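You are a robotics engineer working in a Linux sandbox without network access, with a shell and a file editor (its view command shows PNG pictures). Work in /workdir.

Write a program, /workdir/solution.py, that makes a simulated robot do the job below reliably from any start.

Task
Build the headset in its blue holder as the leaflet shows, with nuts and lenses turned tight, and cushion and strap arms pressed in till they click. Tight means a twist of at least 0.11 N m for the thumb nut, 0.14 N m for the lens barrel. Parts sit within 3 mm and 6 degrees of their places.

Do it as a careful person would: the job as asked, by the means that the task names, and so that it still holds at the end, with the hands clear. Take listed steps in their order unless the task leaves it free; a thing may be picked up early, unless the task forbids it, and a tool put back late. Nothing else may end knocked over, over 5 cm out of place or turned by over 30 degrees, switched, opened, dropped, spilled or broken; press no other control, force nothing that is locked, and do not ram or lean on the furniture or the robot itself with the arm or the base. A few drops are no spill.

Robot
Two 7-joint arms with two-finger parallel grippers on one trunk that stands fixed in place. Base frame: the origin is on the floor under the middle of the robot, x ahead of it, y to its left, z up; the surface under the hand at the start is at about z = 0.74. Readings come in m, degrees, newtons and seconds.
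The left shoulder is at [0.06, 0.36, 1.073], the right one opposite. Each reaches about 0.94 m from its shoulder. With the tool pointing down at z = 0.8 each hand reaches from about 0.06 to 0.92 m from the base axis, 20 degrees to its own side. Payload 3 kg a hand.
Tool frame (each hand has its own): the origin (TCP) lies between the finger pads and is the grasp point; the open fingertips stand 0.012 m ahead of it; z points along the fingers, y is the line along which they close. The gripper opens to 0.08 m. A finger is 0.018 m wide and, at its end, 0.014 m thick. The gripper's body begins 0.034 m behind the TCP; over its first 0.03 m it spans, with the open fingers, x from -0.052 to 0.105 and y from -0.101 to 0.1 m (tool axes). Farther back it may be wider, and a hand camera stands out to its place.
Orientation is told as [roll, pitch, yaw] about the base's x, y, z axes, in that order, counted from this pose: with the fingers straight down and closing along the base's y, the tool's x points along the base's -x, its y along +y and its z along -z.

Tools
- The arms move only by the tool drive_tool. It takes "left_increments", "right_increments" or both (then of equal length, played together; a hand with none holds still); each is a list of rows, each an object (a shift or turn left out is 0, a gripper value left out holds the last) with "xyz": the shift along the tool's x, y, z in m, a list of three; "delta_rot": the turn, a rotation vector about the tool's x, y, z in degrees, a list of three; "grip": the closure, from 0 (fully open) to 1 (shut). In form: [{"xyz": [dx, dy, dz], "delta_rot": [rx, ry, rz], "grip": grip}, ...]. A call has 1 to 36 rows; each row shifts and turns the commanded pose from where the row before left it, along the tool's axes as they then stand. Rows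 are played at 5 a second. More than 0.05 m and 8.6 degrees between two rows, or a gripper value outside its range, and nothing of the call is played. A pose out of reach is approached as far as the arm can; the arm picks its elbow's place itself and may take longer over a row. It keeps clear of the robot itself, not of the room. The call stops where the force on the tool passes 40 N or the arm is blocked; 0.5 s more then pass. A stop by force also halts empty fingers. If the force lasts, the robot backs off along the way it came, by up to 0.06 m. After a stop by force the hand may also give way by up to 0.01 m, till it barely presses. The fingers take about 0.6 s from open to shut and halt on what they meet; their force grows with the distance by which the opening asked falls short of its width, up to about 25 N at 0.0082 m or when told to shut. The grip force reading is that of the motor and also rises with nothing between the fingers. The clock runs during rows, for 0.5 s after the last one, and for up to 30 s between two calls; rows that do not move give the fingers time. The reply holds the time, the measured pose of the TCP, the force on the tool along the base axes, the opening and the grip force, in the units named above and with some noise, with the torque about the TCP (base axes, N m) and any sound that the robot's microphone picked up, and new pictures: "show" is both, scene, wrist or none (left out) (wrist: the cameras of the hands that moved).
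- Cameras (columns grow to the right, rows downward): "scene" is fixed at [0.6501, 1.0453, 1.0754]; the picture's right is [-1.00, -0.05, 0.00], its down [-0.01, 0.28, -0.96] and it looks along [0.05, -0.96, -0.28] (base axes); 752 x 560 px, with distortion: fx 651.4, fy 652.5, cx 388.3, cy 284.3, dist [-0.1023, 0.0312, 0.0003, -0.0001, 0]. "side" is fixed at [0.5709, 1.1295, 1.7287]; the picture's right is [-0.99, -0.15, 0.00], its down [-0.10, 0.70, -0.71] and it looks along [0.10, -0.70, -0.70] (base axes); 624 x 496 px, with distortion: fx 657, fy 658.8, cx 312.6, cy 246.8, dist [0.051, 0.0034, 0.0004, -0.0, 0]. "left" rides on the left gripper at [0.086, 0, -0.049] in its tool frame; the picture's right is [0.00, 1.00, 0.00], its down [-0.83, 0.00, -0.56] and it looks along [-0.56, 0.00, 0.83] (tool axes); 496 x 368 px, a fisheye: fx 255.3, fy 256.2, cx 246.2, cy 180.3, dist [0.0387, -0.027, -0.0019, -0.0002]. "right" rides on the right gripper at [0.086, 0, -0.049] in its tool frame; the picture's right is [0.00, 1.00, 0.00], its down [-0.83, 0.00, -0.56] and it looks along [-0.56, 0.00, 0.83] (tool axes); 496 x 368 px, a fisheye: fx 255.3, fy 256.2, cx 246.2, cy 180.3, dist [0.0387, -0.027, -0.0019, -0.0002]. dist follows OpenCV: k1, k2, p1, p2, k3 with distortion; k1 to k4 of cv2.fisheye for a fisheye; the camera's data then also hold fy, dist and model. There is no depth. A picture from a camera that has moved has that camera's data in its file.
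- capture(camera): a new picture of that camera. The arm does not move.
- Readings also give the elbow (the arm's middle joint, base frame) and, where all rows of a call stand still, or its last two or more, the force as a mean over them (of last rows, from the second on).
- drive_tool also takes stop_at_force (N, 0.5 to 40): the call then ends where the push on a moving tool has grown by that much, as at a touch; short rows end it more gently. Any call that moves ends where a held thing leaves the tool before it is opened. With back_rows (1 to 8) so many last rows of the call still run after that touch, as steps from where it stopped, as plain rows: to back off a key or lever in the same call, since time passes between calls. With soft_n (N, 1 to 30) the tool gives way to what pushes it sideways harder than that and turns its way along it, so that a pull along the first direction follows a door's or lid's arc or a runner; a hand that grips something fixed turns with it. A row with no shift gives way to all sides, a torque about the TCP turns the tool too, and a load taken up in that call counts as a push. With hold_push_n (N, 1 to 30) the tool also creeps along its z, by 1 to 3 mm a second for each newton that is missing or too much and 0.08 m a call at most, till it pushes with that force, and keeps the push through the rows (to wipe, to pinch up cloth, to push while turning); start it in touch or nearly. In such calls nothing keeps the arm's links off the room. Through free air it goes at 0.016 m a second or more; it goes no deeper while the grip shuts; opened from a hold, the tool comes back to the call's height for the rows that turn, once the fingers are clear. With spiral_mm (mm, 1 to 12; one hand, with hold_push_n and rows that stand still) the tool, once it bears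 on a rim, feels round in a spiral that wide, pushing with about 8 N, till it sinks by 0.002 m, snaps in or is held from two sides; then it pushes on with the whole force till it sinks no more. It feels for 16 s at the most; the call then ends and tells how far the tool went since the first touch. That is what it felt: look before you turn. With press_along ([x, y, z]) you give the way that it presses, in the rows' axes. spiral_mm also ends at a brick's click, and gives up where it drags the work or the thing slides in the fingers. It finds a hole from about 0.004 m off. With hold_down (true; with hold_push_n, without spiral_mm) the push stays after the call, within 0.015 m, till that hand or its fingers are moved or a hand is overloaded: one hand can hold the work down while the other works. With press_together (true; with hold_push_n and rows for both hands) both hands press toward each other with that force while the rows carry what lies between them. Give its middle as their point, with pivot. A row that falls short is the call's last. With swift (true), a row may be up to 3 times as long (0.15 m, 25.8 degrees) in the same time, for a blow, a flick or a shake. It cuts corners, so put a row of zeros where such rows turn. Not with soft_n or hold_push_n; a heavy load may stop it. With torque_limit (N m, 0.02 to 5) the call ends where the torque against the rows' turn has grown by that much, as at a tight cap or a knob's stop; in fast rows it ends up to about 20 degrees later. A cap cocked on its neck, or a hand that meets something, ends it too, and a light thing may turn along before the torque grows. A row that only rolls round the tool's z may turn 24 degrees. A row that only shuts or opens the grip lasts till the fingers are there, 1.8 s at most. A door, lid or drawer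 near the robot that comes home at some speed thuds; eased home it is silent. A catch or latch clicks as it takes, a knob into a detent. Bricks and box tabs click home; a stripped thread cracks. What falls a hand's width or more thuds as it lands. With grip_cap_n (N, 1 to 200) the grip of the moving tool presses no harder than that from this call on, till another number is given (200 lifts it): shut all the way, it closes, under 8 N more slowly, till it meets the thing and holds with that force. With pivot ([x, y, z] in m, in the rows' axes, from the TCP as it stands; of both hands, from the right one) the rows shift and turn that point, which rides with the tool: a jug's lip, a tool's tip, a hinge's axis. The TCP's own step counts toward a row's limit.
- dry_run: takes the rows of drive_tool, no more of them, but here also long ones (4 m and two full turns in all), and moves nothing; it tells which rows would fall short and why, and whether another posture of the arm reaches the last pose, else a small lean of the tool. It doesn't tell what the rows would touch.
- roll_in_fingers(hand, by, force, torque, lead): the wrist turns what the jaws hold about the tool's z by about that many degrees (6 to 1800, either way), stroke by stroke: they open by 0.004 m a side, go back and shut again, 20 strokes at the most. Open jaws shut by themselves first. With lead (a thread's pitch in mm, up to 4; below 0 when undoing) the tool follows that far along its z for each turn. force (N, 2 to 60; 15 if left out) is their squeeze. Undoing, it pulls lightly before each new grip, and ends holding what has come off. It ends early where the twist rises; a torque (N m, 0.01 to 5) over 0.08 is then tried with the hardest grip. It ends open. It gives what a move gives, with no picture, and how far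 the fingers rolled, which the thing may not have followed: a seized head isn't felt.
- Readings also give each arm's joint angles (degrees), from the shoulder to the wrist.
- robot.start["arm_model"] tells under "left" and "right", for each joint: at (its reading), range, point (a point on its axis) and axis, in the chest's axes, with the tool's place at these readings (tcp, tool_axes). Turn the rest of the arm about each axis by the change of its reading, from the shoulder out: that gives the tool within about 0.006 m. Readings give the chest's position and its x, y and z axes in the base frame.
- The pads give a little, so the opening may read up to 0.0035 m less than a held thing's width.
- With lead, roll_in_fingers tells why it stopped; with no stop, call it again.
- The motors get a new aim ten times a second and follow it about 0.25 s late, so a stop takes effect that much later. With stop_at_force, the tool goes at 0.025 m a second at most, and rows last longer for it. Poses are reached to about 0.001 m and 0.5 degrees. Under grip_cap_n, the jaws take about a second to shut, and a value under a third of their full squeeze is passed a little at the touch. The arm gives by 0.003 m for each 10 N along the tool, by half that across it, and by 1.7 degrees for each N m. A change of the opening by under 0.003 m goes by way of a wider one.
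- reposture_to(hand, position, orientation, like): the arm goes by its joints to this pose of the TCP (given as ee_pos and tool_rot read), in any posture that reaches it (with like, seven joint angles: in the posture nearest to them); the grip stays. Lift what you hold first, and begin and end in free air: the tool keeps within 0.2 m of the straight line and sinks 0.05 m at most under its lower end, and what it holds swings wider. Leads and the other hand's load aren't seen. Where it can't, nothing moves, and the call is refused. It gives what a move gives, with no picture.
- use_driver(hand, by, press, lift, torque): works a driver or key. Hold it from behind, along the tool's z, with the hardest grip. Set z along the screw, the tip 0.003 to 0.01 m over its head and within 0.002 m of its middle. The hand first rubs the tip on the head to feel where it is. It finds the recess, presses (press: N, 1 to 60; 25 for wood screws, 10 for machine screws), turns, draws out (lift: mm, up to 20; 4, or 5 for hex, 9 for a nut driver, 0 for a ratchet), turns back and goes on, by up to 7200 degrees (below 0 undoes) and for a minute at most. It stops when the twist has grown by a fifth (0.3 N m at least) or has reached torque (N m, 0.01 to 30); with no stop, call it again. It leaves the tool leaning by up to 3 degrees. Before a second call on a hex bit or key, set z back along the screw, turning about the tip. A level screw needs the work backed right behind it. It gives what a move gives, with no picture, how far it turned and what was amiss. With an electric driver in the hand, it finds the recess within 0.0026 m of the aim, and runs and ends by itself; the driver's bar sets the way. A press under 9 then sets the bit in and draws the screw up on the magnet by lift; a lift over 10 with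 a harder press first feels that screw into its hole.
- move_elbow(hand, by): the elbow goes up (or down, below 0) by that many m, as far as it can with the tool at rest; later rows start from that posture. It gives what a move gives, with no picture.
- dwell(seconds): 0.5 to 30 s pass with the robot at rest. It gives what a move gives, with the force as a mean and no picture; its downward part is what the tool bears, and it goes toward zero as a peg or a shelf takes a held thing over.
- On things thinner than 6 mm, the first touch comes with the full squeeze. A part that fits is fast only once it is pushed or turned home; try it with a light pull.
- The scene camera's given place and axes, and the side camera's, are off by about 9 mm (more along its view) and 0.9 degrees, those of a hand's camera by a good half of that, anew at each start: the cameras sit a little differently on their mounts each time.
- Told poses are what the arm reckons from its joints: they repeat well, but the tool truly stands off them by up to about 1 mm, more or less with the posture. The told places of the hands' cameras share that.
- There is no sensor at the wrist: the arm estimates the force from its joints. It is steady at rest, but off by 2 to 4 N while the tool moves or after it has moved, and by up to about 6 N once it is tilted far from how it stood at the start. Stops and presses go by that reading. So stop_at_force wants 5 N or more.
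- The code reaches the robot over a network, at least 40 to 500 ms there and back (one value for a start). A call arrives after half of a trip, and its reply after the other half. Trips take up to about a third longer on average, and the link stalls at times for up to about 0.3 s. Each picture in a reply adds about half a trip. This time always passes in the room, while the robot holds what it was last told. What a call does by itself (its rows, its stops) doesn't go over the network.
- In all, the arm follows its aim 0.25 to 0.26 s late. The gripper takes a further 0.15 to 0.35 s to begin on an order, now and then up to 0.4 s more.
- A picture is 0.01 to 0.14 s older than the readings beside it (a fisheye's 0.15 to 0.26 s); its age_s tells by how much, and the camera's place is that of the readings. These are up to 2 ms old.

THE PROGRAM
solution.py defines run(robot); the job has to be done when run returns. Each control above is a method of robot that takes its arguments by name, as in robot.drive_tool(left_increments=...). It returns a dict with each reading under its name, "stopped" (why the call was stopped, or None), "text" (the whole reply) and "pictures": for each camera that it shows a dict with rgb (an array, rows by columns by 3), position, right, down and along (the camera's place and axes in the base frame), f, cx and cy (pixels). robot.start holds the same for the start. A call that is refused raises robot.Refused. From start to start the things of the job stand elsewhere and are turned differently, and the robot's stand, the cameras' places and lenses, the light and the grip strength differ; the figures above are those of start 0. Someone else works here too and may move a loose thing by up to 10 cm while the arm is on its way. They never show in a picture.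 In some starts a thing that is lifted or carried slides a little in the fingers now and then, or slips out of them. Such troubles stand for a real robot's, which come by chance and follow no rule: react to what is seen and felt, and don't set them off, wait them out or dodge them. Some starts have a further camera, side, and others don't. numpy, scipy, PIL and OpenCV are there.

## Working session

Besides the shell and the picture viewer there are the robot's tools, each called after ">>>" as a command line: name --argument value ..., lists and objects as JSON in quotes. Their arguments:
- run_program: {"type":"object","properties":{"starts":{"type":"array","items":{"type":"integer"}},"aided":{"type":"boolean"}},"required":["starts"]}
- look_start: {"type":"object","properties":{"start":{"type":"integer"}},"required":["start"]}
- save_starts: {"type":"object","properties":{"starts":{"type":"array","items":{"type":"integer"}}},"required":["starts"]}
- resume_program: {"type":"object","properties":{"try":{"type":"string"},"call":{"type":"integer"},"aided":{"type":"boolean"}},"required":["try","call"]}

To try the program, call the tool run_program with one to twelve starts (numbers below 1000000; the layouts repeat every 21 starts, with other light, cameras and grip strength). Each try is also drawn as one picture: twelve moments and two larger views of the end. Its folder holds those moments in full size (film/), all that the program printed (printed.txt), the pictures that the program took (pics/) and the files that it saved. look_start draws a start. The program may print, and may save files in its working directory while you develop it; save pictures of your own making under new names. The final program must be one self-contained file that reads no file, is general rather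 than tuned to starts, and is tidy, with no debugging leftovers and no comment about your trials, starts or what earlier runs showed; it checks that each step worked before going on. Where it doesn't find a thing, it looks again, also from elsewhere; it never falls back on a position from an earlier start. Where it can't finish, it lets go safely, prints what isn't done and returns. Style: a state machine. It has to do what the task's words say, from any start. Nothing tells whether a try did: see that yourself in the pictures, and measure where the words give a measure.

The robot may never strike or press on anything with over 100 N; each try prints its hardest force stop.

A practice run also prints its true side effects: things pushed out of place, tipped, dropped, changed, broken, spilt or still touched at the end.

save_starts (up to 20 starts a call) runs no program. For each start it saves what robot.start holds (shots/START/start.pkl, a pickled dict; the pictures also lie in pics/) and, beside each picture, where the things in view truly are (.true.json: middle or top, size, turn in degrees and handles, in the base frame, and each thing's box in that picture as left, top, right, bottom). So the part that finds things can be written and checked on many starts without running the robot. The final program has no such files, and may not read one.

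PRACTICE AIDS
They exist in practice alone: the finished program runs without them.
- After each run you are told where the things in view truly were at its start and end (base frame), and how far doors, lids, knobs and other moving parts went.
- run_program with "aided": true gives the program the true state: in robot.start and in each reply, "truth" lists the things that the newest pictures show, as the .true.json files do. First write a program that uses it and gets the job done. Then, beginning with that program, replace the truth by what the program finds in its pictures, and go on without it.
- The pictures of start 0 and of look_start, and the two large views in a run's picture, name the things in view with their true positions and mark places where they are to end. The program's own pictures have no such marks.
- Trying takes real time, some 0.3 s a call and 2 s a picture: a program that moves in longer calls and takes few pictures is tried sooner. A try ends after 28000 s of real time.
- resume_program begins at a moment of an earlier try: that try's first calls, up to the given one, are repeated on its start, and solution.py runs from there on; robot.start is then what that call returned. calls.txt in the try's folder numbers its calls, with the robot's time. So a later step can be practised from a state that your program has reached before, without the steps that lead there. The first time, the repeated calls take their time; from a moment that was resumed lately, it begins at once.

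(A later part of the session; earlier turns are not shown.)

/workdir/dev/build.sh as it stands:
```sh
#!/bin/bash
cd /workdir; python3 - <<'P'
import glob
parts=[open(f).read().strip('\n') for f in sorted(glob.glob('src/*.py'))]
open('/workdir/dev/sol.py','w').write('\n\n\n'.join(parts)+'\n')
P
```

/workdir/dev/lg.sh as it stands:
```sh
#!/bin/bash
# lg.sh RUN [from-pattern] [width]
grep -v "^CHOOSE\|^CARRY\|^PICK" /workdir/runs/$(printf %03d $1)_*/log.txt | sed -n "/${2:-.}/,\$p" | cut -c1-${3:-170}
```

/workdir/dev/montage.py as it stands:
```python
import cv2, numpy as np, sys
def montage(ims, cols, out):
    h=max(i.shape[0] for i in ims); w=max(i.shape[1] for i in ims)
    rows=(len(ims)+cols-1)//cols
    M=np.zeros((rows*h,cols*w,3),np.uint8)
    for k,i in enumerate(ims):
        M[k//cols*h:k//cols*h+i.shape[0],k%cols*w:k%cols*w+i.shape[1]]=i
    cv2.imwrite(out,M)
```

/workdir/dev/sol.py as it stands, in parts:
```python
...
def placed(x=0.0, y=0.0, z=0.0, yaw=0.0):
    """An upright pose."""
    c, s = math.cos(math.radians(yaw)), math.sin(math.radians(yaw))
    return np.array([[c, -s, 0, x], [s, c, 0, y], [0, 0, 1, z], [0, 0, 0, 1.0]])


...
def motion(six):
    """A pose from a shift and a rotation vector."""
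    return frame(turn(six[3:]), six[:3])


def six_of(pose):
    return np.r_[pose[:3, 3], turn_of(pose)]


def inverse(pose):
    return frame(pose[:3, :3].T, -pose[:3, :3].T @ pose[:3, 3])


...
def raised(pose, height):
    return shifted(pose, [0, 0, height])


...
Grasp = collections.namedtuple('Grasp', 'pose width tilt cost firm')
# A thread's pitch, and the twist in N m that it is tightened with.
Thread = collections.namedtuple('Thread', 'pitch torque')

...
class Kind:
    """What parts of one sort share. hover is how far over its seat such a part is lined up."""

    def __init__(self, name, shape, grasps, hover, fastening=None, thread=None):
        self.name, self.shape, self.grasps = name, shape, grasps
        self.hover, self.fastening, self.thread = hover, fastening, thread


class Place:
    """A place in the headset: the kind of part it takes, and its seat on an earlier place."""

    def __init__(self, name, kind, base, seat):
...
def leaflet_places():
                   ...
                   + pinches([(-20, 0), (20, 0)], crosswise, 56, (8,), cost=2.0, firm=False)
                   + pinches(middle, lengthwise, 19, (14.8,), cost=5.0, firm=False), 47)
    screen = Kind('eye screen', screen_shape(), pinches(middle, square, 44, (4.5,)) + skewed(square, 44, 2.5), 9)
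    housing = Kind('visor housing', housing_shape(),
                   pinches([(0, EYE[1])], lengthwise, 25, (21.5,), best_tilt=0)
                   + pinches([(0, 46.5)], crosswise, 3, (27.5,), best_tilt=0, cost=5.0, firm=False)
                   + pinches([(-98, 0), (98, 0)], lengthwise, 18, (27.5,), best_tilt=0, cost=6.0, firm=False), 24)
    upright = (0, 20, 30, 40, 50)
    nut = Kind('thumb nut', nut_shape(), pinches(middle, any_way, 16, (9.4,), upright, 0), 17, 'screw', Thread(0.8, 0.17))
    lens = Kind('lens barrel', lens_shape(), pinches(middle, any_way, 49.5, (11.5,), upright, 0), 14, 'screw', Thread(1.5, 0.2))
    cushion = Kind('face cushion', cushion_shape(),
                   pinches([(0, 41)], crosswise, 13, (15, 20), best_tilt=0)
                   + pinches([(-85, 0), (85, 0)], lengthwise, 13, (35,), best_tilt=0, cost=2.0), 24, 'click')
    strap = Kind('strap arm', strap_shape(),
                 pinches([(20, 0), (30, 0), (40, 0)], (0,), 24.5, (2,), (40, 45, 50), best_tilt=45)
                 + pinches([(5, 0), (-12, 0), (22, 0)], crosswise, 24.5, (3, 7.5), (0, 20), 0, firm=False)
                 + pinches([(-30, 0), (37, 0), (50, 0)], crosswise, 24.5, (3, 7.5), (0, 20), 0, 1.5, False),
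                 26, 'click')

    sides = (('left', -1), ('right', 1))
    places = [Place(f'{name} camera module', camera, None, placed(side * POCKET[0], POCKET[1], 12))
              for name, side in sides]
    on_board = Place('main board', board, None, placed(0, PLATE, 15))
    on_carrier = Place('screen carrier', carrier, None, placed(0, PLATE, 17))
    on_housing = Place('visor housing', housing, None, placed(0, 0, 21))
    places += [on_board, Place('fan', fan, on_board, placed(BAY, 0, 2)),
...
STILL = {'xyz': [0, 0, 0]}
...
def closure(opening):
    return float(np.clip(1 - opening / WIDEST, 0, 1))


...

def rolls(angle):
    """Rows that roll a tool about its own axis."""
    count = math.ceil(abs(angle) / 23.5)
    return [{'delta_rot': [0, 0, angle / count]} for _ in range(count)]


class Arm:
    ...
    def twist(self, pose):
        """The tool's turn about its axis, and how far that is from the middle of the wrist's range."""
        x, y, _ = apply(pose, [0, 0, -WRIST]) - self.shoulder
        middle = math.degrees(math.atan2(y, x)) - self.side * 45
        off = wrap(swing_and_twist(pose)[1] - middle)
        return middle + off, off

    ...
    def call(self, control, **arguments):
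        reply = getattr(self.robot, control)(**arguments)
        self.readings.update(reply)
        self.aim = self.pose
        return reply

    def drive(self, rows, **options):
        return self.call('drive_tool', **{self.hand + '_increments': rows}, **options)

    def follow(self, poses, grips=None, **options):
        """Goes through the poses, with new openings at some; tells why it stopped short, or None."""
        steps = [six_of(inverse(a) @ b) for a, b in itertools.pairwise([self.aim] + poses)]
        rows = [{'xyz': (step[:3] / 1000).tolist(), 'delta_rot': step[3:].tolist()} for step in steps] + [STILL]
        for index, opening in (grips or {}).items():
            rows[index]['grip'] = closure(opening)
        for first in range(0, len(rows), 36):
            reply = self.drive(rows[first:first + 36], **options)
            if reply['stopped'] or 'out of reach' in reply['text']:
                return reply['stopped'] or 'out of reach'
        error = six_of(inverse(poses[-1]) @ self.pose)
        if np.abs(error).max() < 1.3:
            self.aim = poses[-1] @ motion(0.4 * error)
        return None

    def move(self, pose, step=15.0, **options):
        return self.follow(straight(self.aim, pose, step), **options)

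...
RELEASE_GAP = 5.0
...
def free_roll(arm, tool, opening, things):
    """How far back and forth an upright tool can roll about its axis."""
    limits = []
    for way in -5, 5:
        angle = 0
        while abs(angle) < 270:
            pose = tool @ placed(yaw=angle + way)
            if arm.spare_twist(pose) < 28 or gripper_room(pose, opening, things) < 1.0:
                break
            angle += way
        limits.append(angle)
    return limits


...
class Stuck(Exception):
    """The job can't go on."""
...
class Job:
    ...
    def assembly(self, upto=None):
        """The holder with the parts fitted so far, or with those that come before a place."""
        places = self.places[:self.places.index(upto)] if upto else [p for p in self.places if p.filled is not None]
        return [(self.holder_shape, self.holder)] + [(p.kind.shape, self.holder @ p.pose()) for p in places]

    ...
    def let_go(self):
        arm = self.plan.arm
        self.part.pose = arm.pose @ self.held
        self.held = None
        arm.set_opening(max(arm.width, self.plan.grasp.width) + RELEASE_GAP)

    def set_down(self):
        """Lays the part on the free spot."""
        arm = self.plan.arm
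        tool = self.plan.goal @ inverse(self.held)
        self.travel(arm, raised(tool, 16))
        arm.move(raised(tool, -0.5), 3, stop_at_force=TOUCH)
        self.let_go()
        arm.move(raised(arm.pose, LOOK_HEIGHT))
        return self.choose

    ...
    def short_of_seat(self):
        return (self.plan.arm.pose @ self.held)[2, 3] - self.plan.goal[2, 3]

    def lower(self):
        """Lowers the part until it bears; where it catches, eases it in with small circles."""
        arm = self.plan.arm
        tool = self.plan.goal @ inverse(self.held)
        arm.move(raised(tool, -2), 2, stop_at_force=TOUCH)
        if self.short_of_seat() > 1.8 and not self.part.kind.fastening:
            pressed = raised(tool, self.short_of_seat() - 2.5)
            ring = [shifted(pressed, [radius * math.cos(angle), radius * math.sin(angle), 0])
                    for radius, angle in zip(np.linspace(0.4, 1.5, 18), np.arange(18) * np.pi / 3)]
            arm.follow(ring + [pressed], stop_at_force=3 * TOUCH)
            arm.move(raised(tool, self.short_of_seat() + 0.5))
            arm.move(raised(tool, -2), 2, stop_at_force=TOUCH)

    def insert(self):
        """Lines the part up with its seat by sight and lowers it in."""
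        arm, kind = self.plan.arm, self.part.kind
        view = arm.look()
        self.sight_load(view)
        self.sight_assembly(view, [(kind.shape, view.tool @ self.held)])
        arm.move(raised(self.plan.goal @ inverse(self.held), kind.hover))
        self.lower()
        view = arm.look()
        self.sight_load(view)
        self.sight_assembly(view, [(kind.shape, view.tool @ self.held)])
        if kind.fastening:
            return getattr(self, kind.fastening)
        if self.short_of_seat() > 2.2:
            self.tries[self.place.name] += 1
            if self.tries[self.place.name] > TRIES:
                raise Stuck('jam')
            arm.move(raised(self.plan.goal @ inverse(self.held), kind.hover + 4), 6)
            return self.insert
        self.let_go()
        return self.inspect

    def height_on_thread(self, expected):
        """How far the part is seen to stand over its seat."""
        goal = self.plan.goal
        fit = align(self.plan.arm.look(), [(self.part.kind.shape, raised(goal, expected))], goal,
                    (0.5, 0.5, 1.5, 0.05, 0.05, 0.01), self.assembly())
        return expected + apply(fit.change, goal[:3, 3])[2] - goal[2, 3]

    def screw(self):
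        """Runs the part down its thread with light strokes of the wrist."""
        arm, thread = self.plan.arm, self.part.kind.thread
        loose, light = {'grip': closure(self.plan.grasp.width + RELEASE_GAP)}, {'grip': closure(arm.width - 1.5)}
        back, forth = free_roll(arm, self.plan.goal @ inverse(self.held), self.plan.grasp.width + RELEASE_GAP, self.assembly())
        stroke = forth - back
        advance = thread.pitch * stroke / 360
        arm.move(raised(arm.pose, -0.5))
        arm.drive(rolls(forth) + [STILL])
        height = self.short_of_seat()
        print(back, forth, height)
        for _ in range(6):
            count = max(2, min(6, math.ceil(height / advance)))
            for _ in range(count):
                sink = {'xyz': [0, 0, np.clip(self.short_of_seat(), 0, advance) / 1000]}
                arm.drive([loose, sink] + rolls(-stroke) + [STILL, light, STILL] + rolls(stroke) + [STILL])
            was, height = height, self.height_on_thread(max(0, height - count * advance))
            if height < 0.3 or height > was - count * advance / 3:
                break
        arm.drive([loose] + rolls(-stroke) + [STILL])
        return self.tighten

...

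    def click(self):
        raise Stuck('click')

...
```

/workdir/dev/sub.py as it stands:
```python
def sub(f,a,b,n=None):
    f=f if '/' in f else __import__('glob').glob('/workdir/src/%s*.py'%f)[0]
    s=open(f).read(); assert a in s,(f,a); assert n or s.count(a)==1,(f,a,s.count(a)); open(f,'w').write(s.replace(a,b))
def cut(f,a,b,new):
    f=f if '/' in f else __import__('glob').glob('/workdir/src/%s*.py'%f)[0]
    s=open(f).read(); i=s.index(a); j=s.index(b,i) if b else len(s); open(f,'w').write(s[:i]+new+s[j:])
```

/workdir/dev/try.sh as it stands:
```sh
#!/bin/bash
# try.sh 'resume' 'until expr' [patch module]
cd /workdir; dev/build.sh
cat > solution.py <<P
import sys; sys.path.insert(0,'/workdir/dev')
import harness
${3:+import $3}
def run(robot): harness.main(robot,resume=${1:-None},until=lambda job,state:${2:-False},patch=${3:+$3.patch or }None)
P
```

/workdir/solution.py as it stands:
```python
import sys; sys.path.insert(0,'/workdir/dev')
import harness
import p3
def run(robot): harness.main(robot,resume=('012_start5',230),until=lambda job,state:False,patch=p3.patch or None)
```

```bash
cd /workdir; python3 - <<'P'
import sys; sys.path.insert(0,'dev')
from sub import *
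sub('50','''def rolls(angle):
    """Rows that roll a tool about its own axis."""
    count = math.ceil(abs(angle) / 23.5)
    return [{'delta_rot': [0, 0, angle / count]} for _ in range(count)]
''','''def row_between(start, end):
    step = six_of(inverse(start) @ end)
    return {'xyz': (step[:3] / 1000).tolist(), 'delta_rot': step[3:].tolist()}


def rolls(angle):
    """Rows that roll a tool about its own axis and let it come to rest."""
    count = math.ceil(abs(angle) / 23.5)
    return [{'delta_rot': [0, 0, angle / count]} for _ in range(count)] + [STILL]
''')
sub('50','''        steps = [six_of(inverse(a) @ b) for a, b in itertools.pairwise([self.aim] + poses)]
        rows = [{'xyz': (step[:3] / 1000).tolist(), 'delta_rot': step[3:].tolist()} for step in steps] + [STILL]
''','''        rows = [row_between(a, b) for a, b in itertools.pairwise([self.aim] + poses)] + [STILL]
''')
sub('50','''        error = six_of(inverse(poses[-1]) @ self.pose)
        if np.abs(error).max() < 1.3:
            self.aim = poses[-1] @ motion(0.4 * error)
        return None
''','''        self.arrive(poses[-1])
        return None

    def arrive(self, pose):
        error = six_of(inverse(pose) @ self.pose)
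        if np.abs(error).max() < 1.3:
            self.aim = pose @ motion(0.4 * error)

    def stroke(self, start, opening, angle=0.0, squeeze=None):
        """Opens and winds back to a pose on the same axis; then grips and rolls forward by an angle."""
        wind = self.twist(self.aim)[0] - self.twist(start)[0]
        rows = [{'grip': closure(opening)}, row_between(self.aim, start @ placed(yaw=-wind))] + rolls(wind)
        if angle:
            rows += [{'grip': closure(squeeze)}, STILL] + rolls(angle)
        self.drive(rows)
        self.arrive(start @ placed(yaw=angle))
''')
sub('35','''    """What parts of one sort share. hover is how far over its seat such a part is lined up."""

    def __init__(self, name, shape, grasps, hover, fastening=None, thread=None):
        self.name, self.shape, self.grasps = name, shape, grasps
        self.hover, self.fastening, self.thread = hover, fastening, thread
''','''    """What parts of one sort share.

    hover is how far over its seat such a part is lined up, and proud how far over its seat it comes
    to bear before it is screwed or clicked home.
    """

    def __init__(self, name, shape, grasps, hover, proud=0.0, thread=None):
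        self.name, self.shape, self.grasps = name, shape, grasps
        self.hover, self.proud, self.thread = hover, proud, thread
''')
sub('35','''# A thread's pitch, and the twist in N m that it is tightened with.
Thread = collections.namedtuple('Thread', 'pitch torque')''','''# A thread's pitch, how far the pads are pressed in to tighten it, and the twist in N m that proves it tight.
Thread = collections.namedtuple('Thread', 'pitch squeeze torque')''')
sub('35',"17, 'screw', Thread(0.8, 0.17))","17, 5.0, Thread(0.8, 10, 0.135))")
sub('35',"14, 'screw', Thread(1.5, 0.2))","14, 5.0, Thread(1.5, 3, 0.2))")
sub('35',"24, 'click')","24, 4.0)")
sub('35',"26, 'click')","26, 4.0)")
sub('60','''    """How far back and forth an upright tool can roll about its axis."""''','''    """The angles between which an upright tool can roll about its axis."""''')
sub('60','''        while abs(angle) < 270:
''','''        while abs(angle) < 280:
''')
sub('70','''        if self.short_of_seat() > 1.8 and not self.part.kind.fastening:''','''        if self.short_of_seat() > self.part.kind.proud + 1.8:''')
sub('70','''        if kind.fastening:
            return getattr(self, kind.fastening)
        if self.short_of_seat() > 2.2:''','''        if self.short_of_seat() > kind.proud + 2.2:''')
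sub('70','''        self.let_go()
        return self.inspect
''','''        if kind.proud:
            return self.screw if kind.thread else self.click
        self.let_go()
        return self.inspect
''')
cut('70','    def screw(self):','    def click(self):','''    def stroke_range(self):
        """The pose where a stroke begins on the seated part, and the stroke's angle."""
        tool = raised(self.plan.goal @ self.plan.grasp.pose, 1.0)
        back, forth = free_roll(self.plan.arm, tool, self.plan.grasp.width + RELEASE_GAP, self.assembly())
        return tool @ placed(yaw=back), forth - back

    def screw(self):
        """Runs the part down its thread with light strokes of the wrist."""
        arm, thread = self.plan.arm, self.part.kind.thread
        loose, light = self.plan.grasp.width + RELEASE_GAP, arm.width - 1.5
        start, angle = self.stroke_range()
        advance, height = thread.pitch * angle / 360, self.short_of_seat()
        arm.move(raised(arm.pose, -0.5))
        arm.drive(rolls(angle - arm.twist(start)[0] + arm.twist(arm.pose)[0]))
        self.held = None
        for _ in range(6):
            count, was = max(2, min(8, math.ceil(height / advance))), height
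            for _ in range(count):
                height = max(0, height - advance)
                arm.stroke(raised(start, max(0, height - 1)), loose, angle, light)
            height = self.height_on_thread(height)
            if height < 0.3 or height > was - count * advance / 3:
                break
        arm.stroke(start, loose, angle, light + 1.5 - thread.squeeze)
        return self.tighten

    def tighten(self):
        arm, thread = self.plan.arm, self.part.kind.thread
        start, angle = self.stroke_range()
        for _ in range(6):
            arm.stroke(start @ placed(yaw=(angle - 60) / 2), self.plan.grasp.width + RELEASE_GAP)
            reply = arm.call('roll_in_fingers', hand=arm.hand, by=55, force=25, torque=thread.torque)
            if 'rose to the torque' in reply['text']:
                self.height_on_thread(0)
                return self.inspect
        raise Stuck('tighten')

''')
P
cat > dev/p2.py <<'P'
import sol
from sol import *
def patch(job,log):
    job.plan=job.plan._replace(grasp=job.plan.grasp._replace(pose=raised(job.plan.grasp.pose,1.4)))
P
dev/try.sh "('012_start5',230)" "state=='screw' and 'lens' in job.place.name" p2
```

```text
(no output)
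```

>>> resume_program --try "012_start5" --call 230

```text
start 5: the program ran to its end; ended at 745 s after 75 calls; force stops 0; side effects: hs lens0 is still touched; picture: runs/021_start5/film.png
truly, at the start (base frame, m): main board middle [0.792, 0.453, 0.746], turned 154.0 degrees; flat battery middle [0.647, 0.131, 0.745], turned -57.0 degrees; cooling fan middle [0.699, 0.288, 0.745], turned 75.0 degrees; screen carrier middle [0.823, 0.218, 0.749], turned -84.0 degrees; visor housing middle [0.848, -0.279, 0.757], turned -86.0 degrees; camera module middle [0.581, -0.024, 0.748], turned 126.0 degrees; eye screen middle [0.582, 0.456, 0.745], turned 6.0 degrees; camera module middle [0.603, 0.253, 0.748], turned -8.0 degrees; eye screen middle [0.926, 0.264, 0.745], turned -59.0 degrees; thumb nut middle [0.836, -0.14, 0.748], turned -37.0 degrees; lens barrel middle [0.584, -0.13, 0.751], turned -61.0 degrees; strap arm middle [0.578, 0.095, 0.745], turned 99.0 degrees; thumb nut middle [0.678, -0.453, 0.748], turned -76.0 degrees; lens barrel middle [0.581, -0.288, 0.751], turned -120.0 degrees; strap arm middle [0.665, 0.006, 0.745], turned -109.0 degrees; face cushion middle [0.703, -0.251, 0.767], turned -78.0 degrees
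truly, at the end (base frame, m): screen carrier middle [0.767, -0.001, 0.768], turned -90.0 degrees; visor housing middle [0.761, 0.0, 0.779], turned -90.0 degrees; eye screen middle [0.769, -0.032, 0.778], turned 0.0 degrees; thumb nut middle [0.761, -0.074, 0.797], turned -81.0 degrees; lens barrel middle [0.768, 0.032, 0.799], turned -90.0 degrees; strap arm middle [0.578, 0.095, 0.745], turned 99.0 degrees; thumb nut middle [0.761, 0.072, 0.797], turned 154.0 degrees; lens barrel middle [0.581, -0.288, 0.751], turned -120.0 degrees; strap arm middle [0.63, 0.201, 0.745], turned 180.0 degrees; face cushion middle [0.703, -0.251, 0.767], turned -78.0 degrees; front cover middle [0.761, -0.001, 0.775], turned -90.0 degrees; leaflet middle [1.024, -0.035, 0.873], turned -90.0 degrees
done ['right thumb nut'] calls 305 real 258
```

```bash
cd /workdir; dev/lg.sh 21 . 210
```

```text
resumed ('012_start5', 230) screw
SCREW @230
  #231 470s L 2r  [760.7 73.5 812.4] pg[-0.40 -0.43 4.93 0.10 -0.06 -0.07] w15.4 F [1.6 0.6 0.7] Tz -0.05 q7 -63 
  #232 472s L 6r  [760.2 73.2 812.1] pg[0.55 -0.74 4.63 0.19 0.32 -109.87] w15.4 F [2.2 -1.1 0.4] Tz -0.03 q7 -164 
  #233 480s L 30r  [761.7 73.1 812.6] [0.2 0.1 159.4] w14.6 F [-0.5 0.1 -0.8] Tz -0.05 q7 -165 
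  #234 488s L 30r  [761.1 73.4 811.8] [-0.2 0.3 160.1] w14.9 F [-0.6 1.0 -0.6] Tz -0.07 q7 -164 
  #235 496s L 30r  [761.3 73.4 811.8] [0.0 0.2 160.1] w14.9 F [-1.9 -3.4 0.8] Tz -0.11 q7 -164 
  #236 504s L 30r  [761.3 73.5 812.1] [0.0 0.1 159.5] w14.6 F [-3.4 0.0 -0.4] Tz 0.10 q7 -165 
  #237 511s L 30r  [761.6 73.3 811.3] [0.4 0.1 159.5] w14.8 F [-0.7 -3.4 -0.6] Tz -0.06 q7 -165 
  #238 519s L 30r  [761.3 73.4 810.1] [0.0 0.4 159.7] w14.8 F [1.4 -3.1 0.3] Tz 0.10 q7 -165 
  #239 527s L 30r  [761.4 73.3 809.9] [0.1 0.1 159.8] w14.9 F [0.4 -2.4 0.2] Tz -0.05 q7 -164 
  #240 534s L 30r  [761.6 73.2 810.1] [0.1 0.3 160.2] w15.1 F [-1.0 -2.3 1.5] Tz -0.02 q7 -164 
     fit p241 thumb nut sup 0.73 n51 [0.28 -0.23 0.07 0.00 0.00 0.00]
  #242 542s L 30r  [761.8 73.3 809.9] [0.0 0.2 160.0] w15.2 F [0.9 -3.8 -0.1] Tz -0.07 q7 -164 
TIGHTEN @242
  #243 546s L 10r  [761.0 73.9 808.3] [0.4 0.0 -37.6] w21.2 F [0.0 0.9 -0.7] Tz -0.08 q7 -13 
  #244 558s L roll_in_fingers by=55 force=25 torque=0.135 [760.9 73.4 808.5] [0.2 0.0 -50.4] w24.4 F [0.9 -1.2 0.0] Tz -0.09 q7 -25 fingers rolled: 11.0 | strokes: 2 | stopped: the twist at the wrist rose to th
     fit p245 thumb nut sup 0.64 n74 [0.31 -0.12 -0.43 -0.00 0.00 0.00]
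INSPECT @245
  #246 559s L 4r  [760.6 73.5 848.3] [0.1 0.0 -50.4] w24.4 F [1.8 -0.2 -0.8] Tz 0.00 q7 -25 
     fit p247 holder sup 0.43 n634 [-0.29 -0.05 -1.02 -0.01 0.00 -0.00]
     fit p247 thumb nut sup 0.37 n73 [0.73 -0.24 0.30 0.03 0.08 -0.00]
     fit p247 thumb nut sup 0.42 n73 [1.02 0.09 -0.16 0.47 1.02 -0.01]
APPROACH @247 right thumb nut <- thumb nut right tilt 20 stage cost 4.5 open 30 [835.0 -139.5 -0.0]
  #248 565s L 18r  [400.2 470.4 1010.1] [-0.1 0.0 -0.2] w24.4 F [2.0 -0.6 -3.3] Tz -0.12 q7 -13 
  #249 570s R 23r  [834.7 -140.7 809.2] [0.1 19.8 -89.8] w29.8 F [0.0 1.0 1.7] Tz 0.14 q7 92 
     fit p250 thumb nut sup 0.75 n66 [1.01 0.56 -0.02 -0.00 0.00 -0.00]
  #251 572s R 3r  [835.9 -139.8 786.1] [0.1 19.8 -89.8] w29.8 F [0.3 -1.5 1.2] Tz 0.12 q7 92 
  #252 574s R 7r saf=8.0 [836.6 -140.1 764.0] [0.1 20.1 -90.1] w29.8 F [-0.6 -1.1 1.5] Tz 0.11 q7 92 
  #253 575s R 2r  [836.5 -140.1 764.0] [0.1 20.1 -90.1] w15.0 F [-0.6 -1.4 -0.2] Tz 0.04 q7 92 
     fit p254 thumb nut sup 0.71 n46 [0.96 -0.33 0.01 0.00 0.00 0.00]
SET_DOWN @254
  #255 584s R 36r  [680.0 -55.4 833.9] pg[10.75 33.37 70.68 2.42 15.33 -36.88] w15.0 F [-0.4 -0.1 0.9] Tz 0.04 q7 -54 
  #256 587s R 13r  [649.6 -39.2 780.2] pg[-0.05 0.05 16.27 -0.17 0.10 -0.30] w15.0 F [-1.3 -0.5 -0.7] Tz 0.19 q7 -79 
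  #257 589s R 7r saf=8.0 [649.7 -39.0 763.6] pg[-0.27 0.11 -0.39 -0.17 0.10 0.20] w15.0 F [-1.1 -0.4 1.5] Tz 0.14 q7 -78 
  #258 591s R 2r  [649.2 -39.0 763.6] [0.1 19.9 150.1] w21.0 F [-1.5 -0.9 0.5] Tz 0.07 q7 -78 
  #259 592s R 5r  [649.0 -38.9 808.6] [0.1 19.9 150.0] w21.0 F [-1.8 0.2 -1.2] Tz 0.16 q7 -81 
APPROACH @259 right thumb nut <- thumb nut right tilt 0 final cost 0.0 open 30 [650.1 -39.7 -119.8]
  #260 599s R 27r  [650.2 -39.3 806.6] [0.0 0.4 -14.8] w30.0 F [-1.2 0.0 0.3] Tz 0.24 q7 47 
     fit p261 thumb nut sup 0.68 n71 [-0.29 -2.21 -0.11 0.00 0.00 -0.00]
  #262 601s R 3r  [648.0 -37.8 783.7] [-0.1 -0.1 -14.7] w30.0 F [0.6 -0.7 0.0] Tz 0.15 q7 48 
  #263 603s R 7r saf=8.0 [648.0 -37.8 761.0] [-0.1 -0.1 -14.8] w30.0 F [-2.4 1.5 0.6] Tz 0.16 q7 48 
  #264 604s R 2r  [647.9 -37.7 760.9] [0.2 -0.2 -14.7] w15.2 F [-0.3 -0.6 0.4] Tz 0.03 q7 48 
     fit p265 thumb nut sup 0.75 n51 [-0.54 -1.44 -0.09 0.01 -0.00 0.00]
  #266 609s R 21r  [760.4 -73.2 832.2] pg[0.16 -0.60 24.84 -0.07 0.07 -0.17] w15.2 F [-2.1 0.7 -0.9] Tz 0.10 q7 -57 
INSERT @266
     fit p267 thumb nut sup 0.65 n51 [-0.01 0.08 -0.05 0.00 -0.00 -0.00]
     fit p267 thumb nut sup 0.66 n51 [0.14 0.07 -0.17 0.01 -0.45 -0.00]
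     fit p267 holder sup 0.16 n564 [0.51 0.02 -0.40 -0.00 0.00 0.01]
  #268 611s R 2r  [761.5 -72.9 825.0] pg[-0.14 0.41 17.56 -0.07 0.07 0.23] w15.2 F [-1.7 -0.5 0.1] Tz 0.19 q7 -58 
  #269 613s R 11r saf=8.0 [761.1 -72.7 821.8] pg[-0.35 -0.04 14.36 -0.17 0.07 0.23] w15.2 F [-0.7 -0.7 1.4] Tz 0.12 q7 -58 STOP 5 force
  #270 617s R 20r saf=24.0 [761.1 -73.2 819.7] pg[0.23 0.14 12.25 0.33 -0.13 -0.27] w15.2 F [-0.5 -0.2 1.0] Tz 0.04 q7 -57 
  #271 618s R 2r  [761.1 -73.1 819.6] pg[0.13 0.14 12.15 0.33 -0.13 -0.27] w15.2 F [-0.8 -0.8 0.9] Tz 0.01 q7 -57 
  #272 620s R 9r saf=8.0 [760.9 -73.2 813.2] pg[0.15 -0.19 5.72 0.03 0.07 0.13] w15.1 F [-1.8 1.5 0.6] Tz 0.24 q7 -57 STOP 8 force
     fit p273 thumb nut sup 0.66 n51 [0.06 -0.04 0.05 0.00 0.03 0.00]
     fit p273 thumb nut sup 0.68 n51 [0.12 -0.03 0.05 -0.01 0.98 0.00]
     fit p273 holder sup 0.12 n450 [-1.45 0.03 0.71 -0.00 -0.02 0.01]
SCREW @273
  #274 622s R 2r  [760.9 -73.2 813.2] pg[0.10 -0.15 5.77 0.03 0.04 0.13] w15.1 F [-2.2 1.5 0.7] Tz 0.24 q7 -57 
  #275 624s R 8r  [761.0 -73.0 812.8] pg[-1.68 0.26 5.38 -0.97 -0.40 -154.97] w15.1 F [-1.9 -1.7 0.9] Tz 0.22 q7 85 
  #276 632s R 30r  [761.1 -73.8 812.6] [0.0 -0.1 -65.7] w15.7 F [0.2 -0.8 0.7] Tz 0.01 q7 86 
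  #277 640s R 30r  [760.9 -73.6 812.1] [-0.1 -0.3 -65.3] w14.6 F [-1.1 0.6 0.2] Tz 0.05 q7 86 
  #278 647s R 30r  [761.2 -74.0 811.6] [0.3 -0.2 -65.2] w14.6 F [-0.6 0.5 -0.4] Tz 0.13 q7 86 
  #279 655s R 30r  [760.6 -74.2 810.9] [0.2 -0.1 -65.2] w14.6 F [-1.4 0.3 0.0] Tz 0.26 q7 86 
  #280 663s R 30r  [760.4 -74.0 810.7] [0.3 0.0 -65.2] w14.6 F [-1.5 1.8 0.7] Tz 0.04 q7 86 
  #281 670s R 30r  [760.8 -73.4 810.0] [0.0 0.0 -65.1] w14.6 F [0.6 0.9 2.2] Tz 0.20 q7 86 
  #282 678s R 30r  [761.0 -73.9 809.6] [0.0 -0.2 -65.1] w14.6 F [-0.5 -1.2 0.8] Tz 0.11 q7 86 
  #283 686s R 30r  [760.3 -73.3 809.2] [0.2 -0.1 -65.0] w15.4 F [-1.1 -1.5 0.3] Tz 0.07 q7 86 
     fit p284 thumb nut sup 0.60 n52 [0.09 0.15 -1.42 -0.00 0.00 0.00]
  #285 694s R 30r  [760.6 -73.7 808.8] [0.1 -0.1 -65.1] w14.6 F [0.1 -4.0 1.2] Tz 0.07 q7 86 
TIGHTEN @285
  #286 698s R 10r  [760.6 -73.4 809.2] [-0.2 0.2 97.5] w20.6 F [-0.7 -0.2 1.0] Tz 0.17 q7 -64 
  #287 710s R roll_in_fingers by=55 force=25 torque=0.135 [759.7 -72.8 809.3] [0.0 0.0 74.1] w25.4 F [-0.7 -2.0 -0.4] Tz 0.18 q7 -43 fingers rolled: 20.0 | strokes: 2 | stopped: the twist at the wrist rose to t
     fit p288 thumb nut sup 0.39 n76 [-1.26 0.11 0.51 -0.00 -0.00 0.00]
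INSPECT @288
  #289 712s R 4r  [760.0 -73.5 848.6] [0.0 0.0 74.0] w25.4 F [-0.6 -1.6 -0.5] Tz 0.17 q7 -43 
     fit p290 holder sup 0.16 n614 [-0.18 0.51 0.03 0.00 -0.00 0.00]
     fit p290 thumb nut sup 0.40 n72 [-0.54 0.22 0.16 -0.03 -0.04 0.00]
     fit p290 thumb nut sup 0.47 n72 [-0.90 0.70 -0.18 -0.95 -0.54 -0.03]
APPROACH @290 left lens barrel <- lens barrel left tilt 0 final cost 0.6 open 63.5 [584.6 -132.0 -0.0]
  #291 720s R 18r  [400.9 -470.4 1010.7] [0.0 0.2 0.0] w25.4 F [-0.5 -0.4 1.0] Tz 0.15 q7 -20 
  #292 725s L 23r  [583.8 -132.5 808.1] [-0.1 0.0 -0.2] w63.4 F [0.4 0.2 -0.8] Tz -0.06 q7 50 
     fit p293 lens barrel sup 0.52 n112 [-1.54 2.00 -0.23 -0.01 0.01 0.00]
  #294 726s L 3r  [582.3 -130.3 786.0] [-0.1 0.0 -0.2] w63.4 F [0.4 -1.1 -1.8] Tz 0.07 q7 50 
  #295 728s L 7r saf=8.0 [582.7 -129.9 763.6] [-0.1 0.0 -0.2] w63.4 F [0.5 -0.6 -0.6] Tz -0.04 q7 50 
  #296 730s L 2r  [582.6 -130.6 763.7] [0.2 -0.1 -0.2] w48.6 F [0.4 0.0 -1.2] Tz 0.03 q7 51 
     fit p297 lens barrel sup 0.37 n91 [-0.91 -0.20 -0.04 0.00 -0.01 0.00]
  #298 734s L 15r  [768.2 31.9 830.4] pg[0.34 -0.01 22.69 0.29 0.03 0.43] w48.6 F [1.2 0.5 -0.4] Tz -0.13 q7 1 
INSERT @298
     fit p299 lens barrel sup 0.31 n90 [-0.04 -0.04 -0.05 -0.02 -0.05 0.00]
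     fit p299 lens barrel sup 0.36 n90 [0.19 -0.06 -0.80 -0.04 -1.66 -0.00]
     fit p299 holder sup 0.22 n741 [1.34 1.37 -0.39 -0.00 0.00 -0.00]
  #300 736s L 2r  [768.1 32.0 821.9] pg[0.20 -0.27 14.11 0.06 0.14 0.13] w48.6 F [0.3 0.3 -0.1] Tz -0.13 q7 1 
  #301 738s L 9r saf=8.0 [767.9 32.5 816.6] pg[-0.32 -0.49 8.79 0.06 0.14 0.13] w48.6 F [0.4 0.3 0.8] Tz 0.00 q7 1 STOP 6 force
  #302 742s L 20r saf=24.0 [767.7 31.8 814.1] pg[0.39 -0.78 6.28 -0.16 0.15 -0.47] w48.6 F [-4.1 1.7 0.6] Tz 0.06 q7 0 
  #303 744s L 2r  [767.8 31.8 814.3] pg[0.38 -0.78 6.49 -0.38 0.16 -0.07] w48.6 F [-3.1 1.0 0.0] Tz 0.02 q7 0 
  #304 745s L 6r saf=8.0 [767.5 31.7 812.1] pg[0.61 -1.12 4.28 -0.45 -0.15 -0.07] w48.5 F [-4.0 1.1 2.1] Tz -0.04 q7 0 STOP 4 force
     fit p305 lens barrel sup 0.36 n88 [-0.10 -0.11 -0.20 -0.04 0.11 0.00]
     fit p305 lens barrel sup 0.11 n96 [-0.21 0.02 -3.93 0.06 -1.18 0.00]
     fit p305 holder sup 0.17 n674 [1.03 1.37 -0.23 -0.00 0.00 -0.02]
SCREW @305
```

```bash
cd /workdir; python3 dev/fv.py 21 2 290r 290 299r 299 2>&1 | tail -3; cat dev/dv.py | head -60; cat dev/dimfit.py
```

```text
import sys; sys.path.insert(0,'/workdir/dev')
import common, pickle, glob, json
from montage import montage
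from sol import *
np.set_printoptions(suppress=True,linewidth=200,precision=2)
NOM=frame(np.stack([[0,1,0],unit(np.array([-.8267,0,-.5626])),unit(np.array([-.5626,0,.8267]))],1),[86,0,-49])
def told(c):
    u,_,vt=np.linalg.svd(np.stack([c['right'],c['down'],c['along']],1)); return frame(u@vt,np.array(c['position'])*1e3)
def mkview(c,mount=None,width=80): return View(c,told(c)@inverse(NOM),NOM if mount is None else mount,width)
def views(run,ns):
    cal=pickle.load(open(f'/workdir/runs/{run}/cal.pkl','rb')); o=[]
    for n in ns:
        f=glob.glob(f'/workdir/runs/{run}/pics/{n:03d}_*t.png')[0]; x=cal['left' if 'left' in f else 'right']
        o.append(mkview(common.loadpic(f),NOM@motion(np.r_[x[:3]*1e3,np.degrees(x[3:])]))); o[-1].name=f[-13:-4]
    return o
def overlay(v,things,others=(),sc=3,crop=True,gamma=.8,size=None):
    e=v.edges(things,others); px=v.project(e[:,:3]) if len(e) else np.zeros((0,2))
    im=cv2.resize((255*(v.rgb[:,:,::-1]/255.)**gamma).astype(np.uint8),None,fx=sc,fy=sc,interpolation=cv2.INTER_CUBIC)
    if len(e):
        a,c,s=v.profiles(e,4); o,s=nearest_peaks(c,s)
        for p,oo,ss in zip(px,o,s):
            q=np.round(((p+.5)*sc-.5)*4).astype(int); cv2.circle(im,tuple(q.tolist()),4,(0,255,0) if abs(oo)<.8 and ss>.4 else (0,0,255),-1,cv2.LINE_AA,2)
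        if crop:
            lo=np.maximum((px.min(0)-14)*sc,0).astype(int); hi=((px.max(0)+14)*sc).astype(int); im=im[lo[1]:hi[1],lo[0]:hi[0]]
    if size:
        k=min(size[0]/im.shape[1],size[1]/im.shape[0]); im=cv2.resize(im,None,fx=k,fy=k,interpolation=cv2.INTER_AREA)
    return im
SH={n:globals()[n+'_shape']() for n in 'holder camera board battery fan carrier screen housing nut lens cushion strap'.split()}
KIND={'main board':'board','flat battery':'battery','cooling fan':'fan','screen carrier':'carrier','visor housing':'housing','camera module':'camera','eye screen':'screen','thumb nut':'nut','lens barrel':'lens','strap arm':'strap','face cushion':'cushion'}
def truth(s): return [(KIND[t['name']],placed(t['centre'][0]*1e3,t['centre'][1]*1e3,740,t['yaw'])) for t in common.things(s)]
from dv import *
import sol
class Rec(Shape):
    def __init__(s,sp): super().__init__(sp); s.ends=[]
    def line(s,a,b,*x,**k): s.ends.append(np.r_[a,b,k.get('bulge',0)]); super().line(a,b,*x,**k)
class Lite(Rec):
    def line(s,a,b,*x,**k): s.ends.append(np.r_[a,b,k.get('bulge',0)])
class PD(dict):
    def __getattr__(s,k): return s[k]
def dimfit(build,p0,obs,spacing,fixed=(),it=7,vs=(.4,.4,.4,.06,.06,.06),ps=(5,5,.5,.1,.1,3),psig=2.0,quiet=False,search=(2,2,.7,.2,.2,1.5)):
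    """obs: list of (pose guess, [views], others)"""
    p=PD(p0); names=[k for k in p if k not in fixed]; n=len(names)
    def mk(cls,p): s=cls(spacing); build(s,p); return s
    sh=mk(Rec,p).finish(); G=[o[0] for o in obs]; VV=[(g,v,o[2] if len(o)>2 else ()) for g,o in enumerate(obs) for v in o[1]]
    D=[six_of(inverse(G[g])@align(v,[(sh,G[g])],G[g],search,ot).change@G[g]) for g,v,ot in VV]
    X=np.zeros(n+6*len(G)+7*len(VV)); gi=lambda g:slice(n+6*g,n+6*g+6); vi=lambda k:slice(n+6*len(G)+7*k,n+6*len(G)+7*k+7)
    for g in range(len(G)): X[gi(g)]=np.median([d for d,w in zip(D,VV) if w[0]==g],0)
    for k,w in enumerate(VV): X[vi(k)][:6]=D[k]-X[gi(w[0])]
    S=np.r_[[psig]*n,np.tile(ps,len(G)),np.tile(np.r_[vs,.2],len(VV))]
    for i in range(it):
        tol=[2,1.5,1,.7][i] if i<4 else .5
        p=PD(p0); p.update({k:p0[k]+x for k,x in zip(names,X)})
        sh=mk(Rec,p).finish(); E=np.array(sh.ends); dE=[(np.array(mk(Lite,PD(p,**{k:p[k]+.05})).ends)-E)/.05 for k in names]
        H=np.diag(1/S**2); b=-X/S**2; sup=[]; poses=[]
        for k,(g,v,ot) in enumerate(VV):
            T=G[g]@motion(X[gi(g)]+X[vi(k)][:6]); poses.append(T); e=v.edges([(sh,T)],ot)
            if len(e)<5: sup.append(0); continue
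            a,c,s=v.profiles(e,4); o,s=nearest_peaks(c,s); J6=v.shifts(e[:,:3],a,T); ids=e[:,8].astype(int)
            q=apply(inverse(T),e[:,:3]); ab=E[ids,3:6]-E[ids,:3]; fr=(np.sum((q-E[ids,:3])*ab,1)/np.sum(ab*ab,1))[:,None]; out=unit(np.cross(ab,apply(inverse(T),v.eye)-q))
            J=np.zeros((len(e),len(X)))
            for j,d in enumerate(dE): J[:,j]=np.sum((d[ids,:3]*(1-fr)+d[ids,3:6]*fr+d[ids,6:]*out)*J6[:,:3],1)
            J[:,gi(g)]=J6; J[:,vi(k)]=np.c_[J6,e[:,6]]; o=o-e[:,6]*X[vi(k)][6]
            w=e[:,7]*s**2/(1+(o/tol)**2)**2*3; H+=J.T@(J*w[:,None]); b+=J.T@(w*o); sup.append(np.average(s*np.exp(-.5*(o/.7)**2),weights=e[:,7]))
        X+=np.linalg.solve(H,b)
    sd=np.sqrt(np.diag(np.linalg.inv(H)))
    print(build.__name__,' '.join('%s=%.2f(%.2f)'%(k,p0[k]+x,s) for k,x,s in zip(names,X,sd)))
    print('  sup',np.array(sup),'bloom',np.array([X[vi(k)][6] for k in range(len(VV))]))
    print('  pose',[six_of(G[g]@motion(X[gi(g)])) for g in range(len(G))][:3],'view rms',np.std([X[vi(k)][:6] for k in range(len(VV))],0))
    return [(v,[(sh,T)],ot) for (g,v,ot),T in zip(VV,poses)]
```

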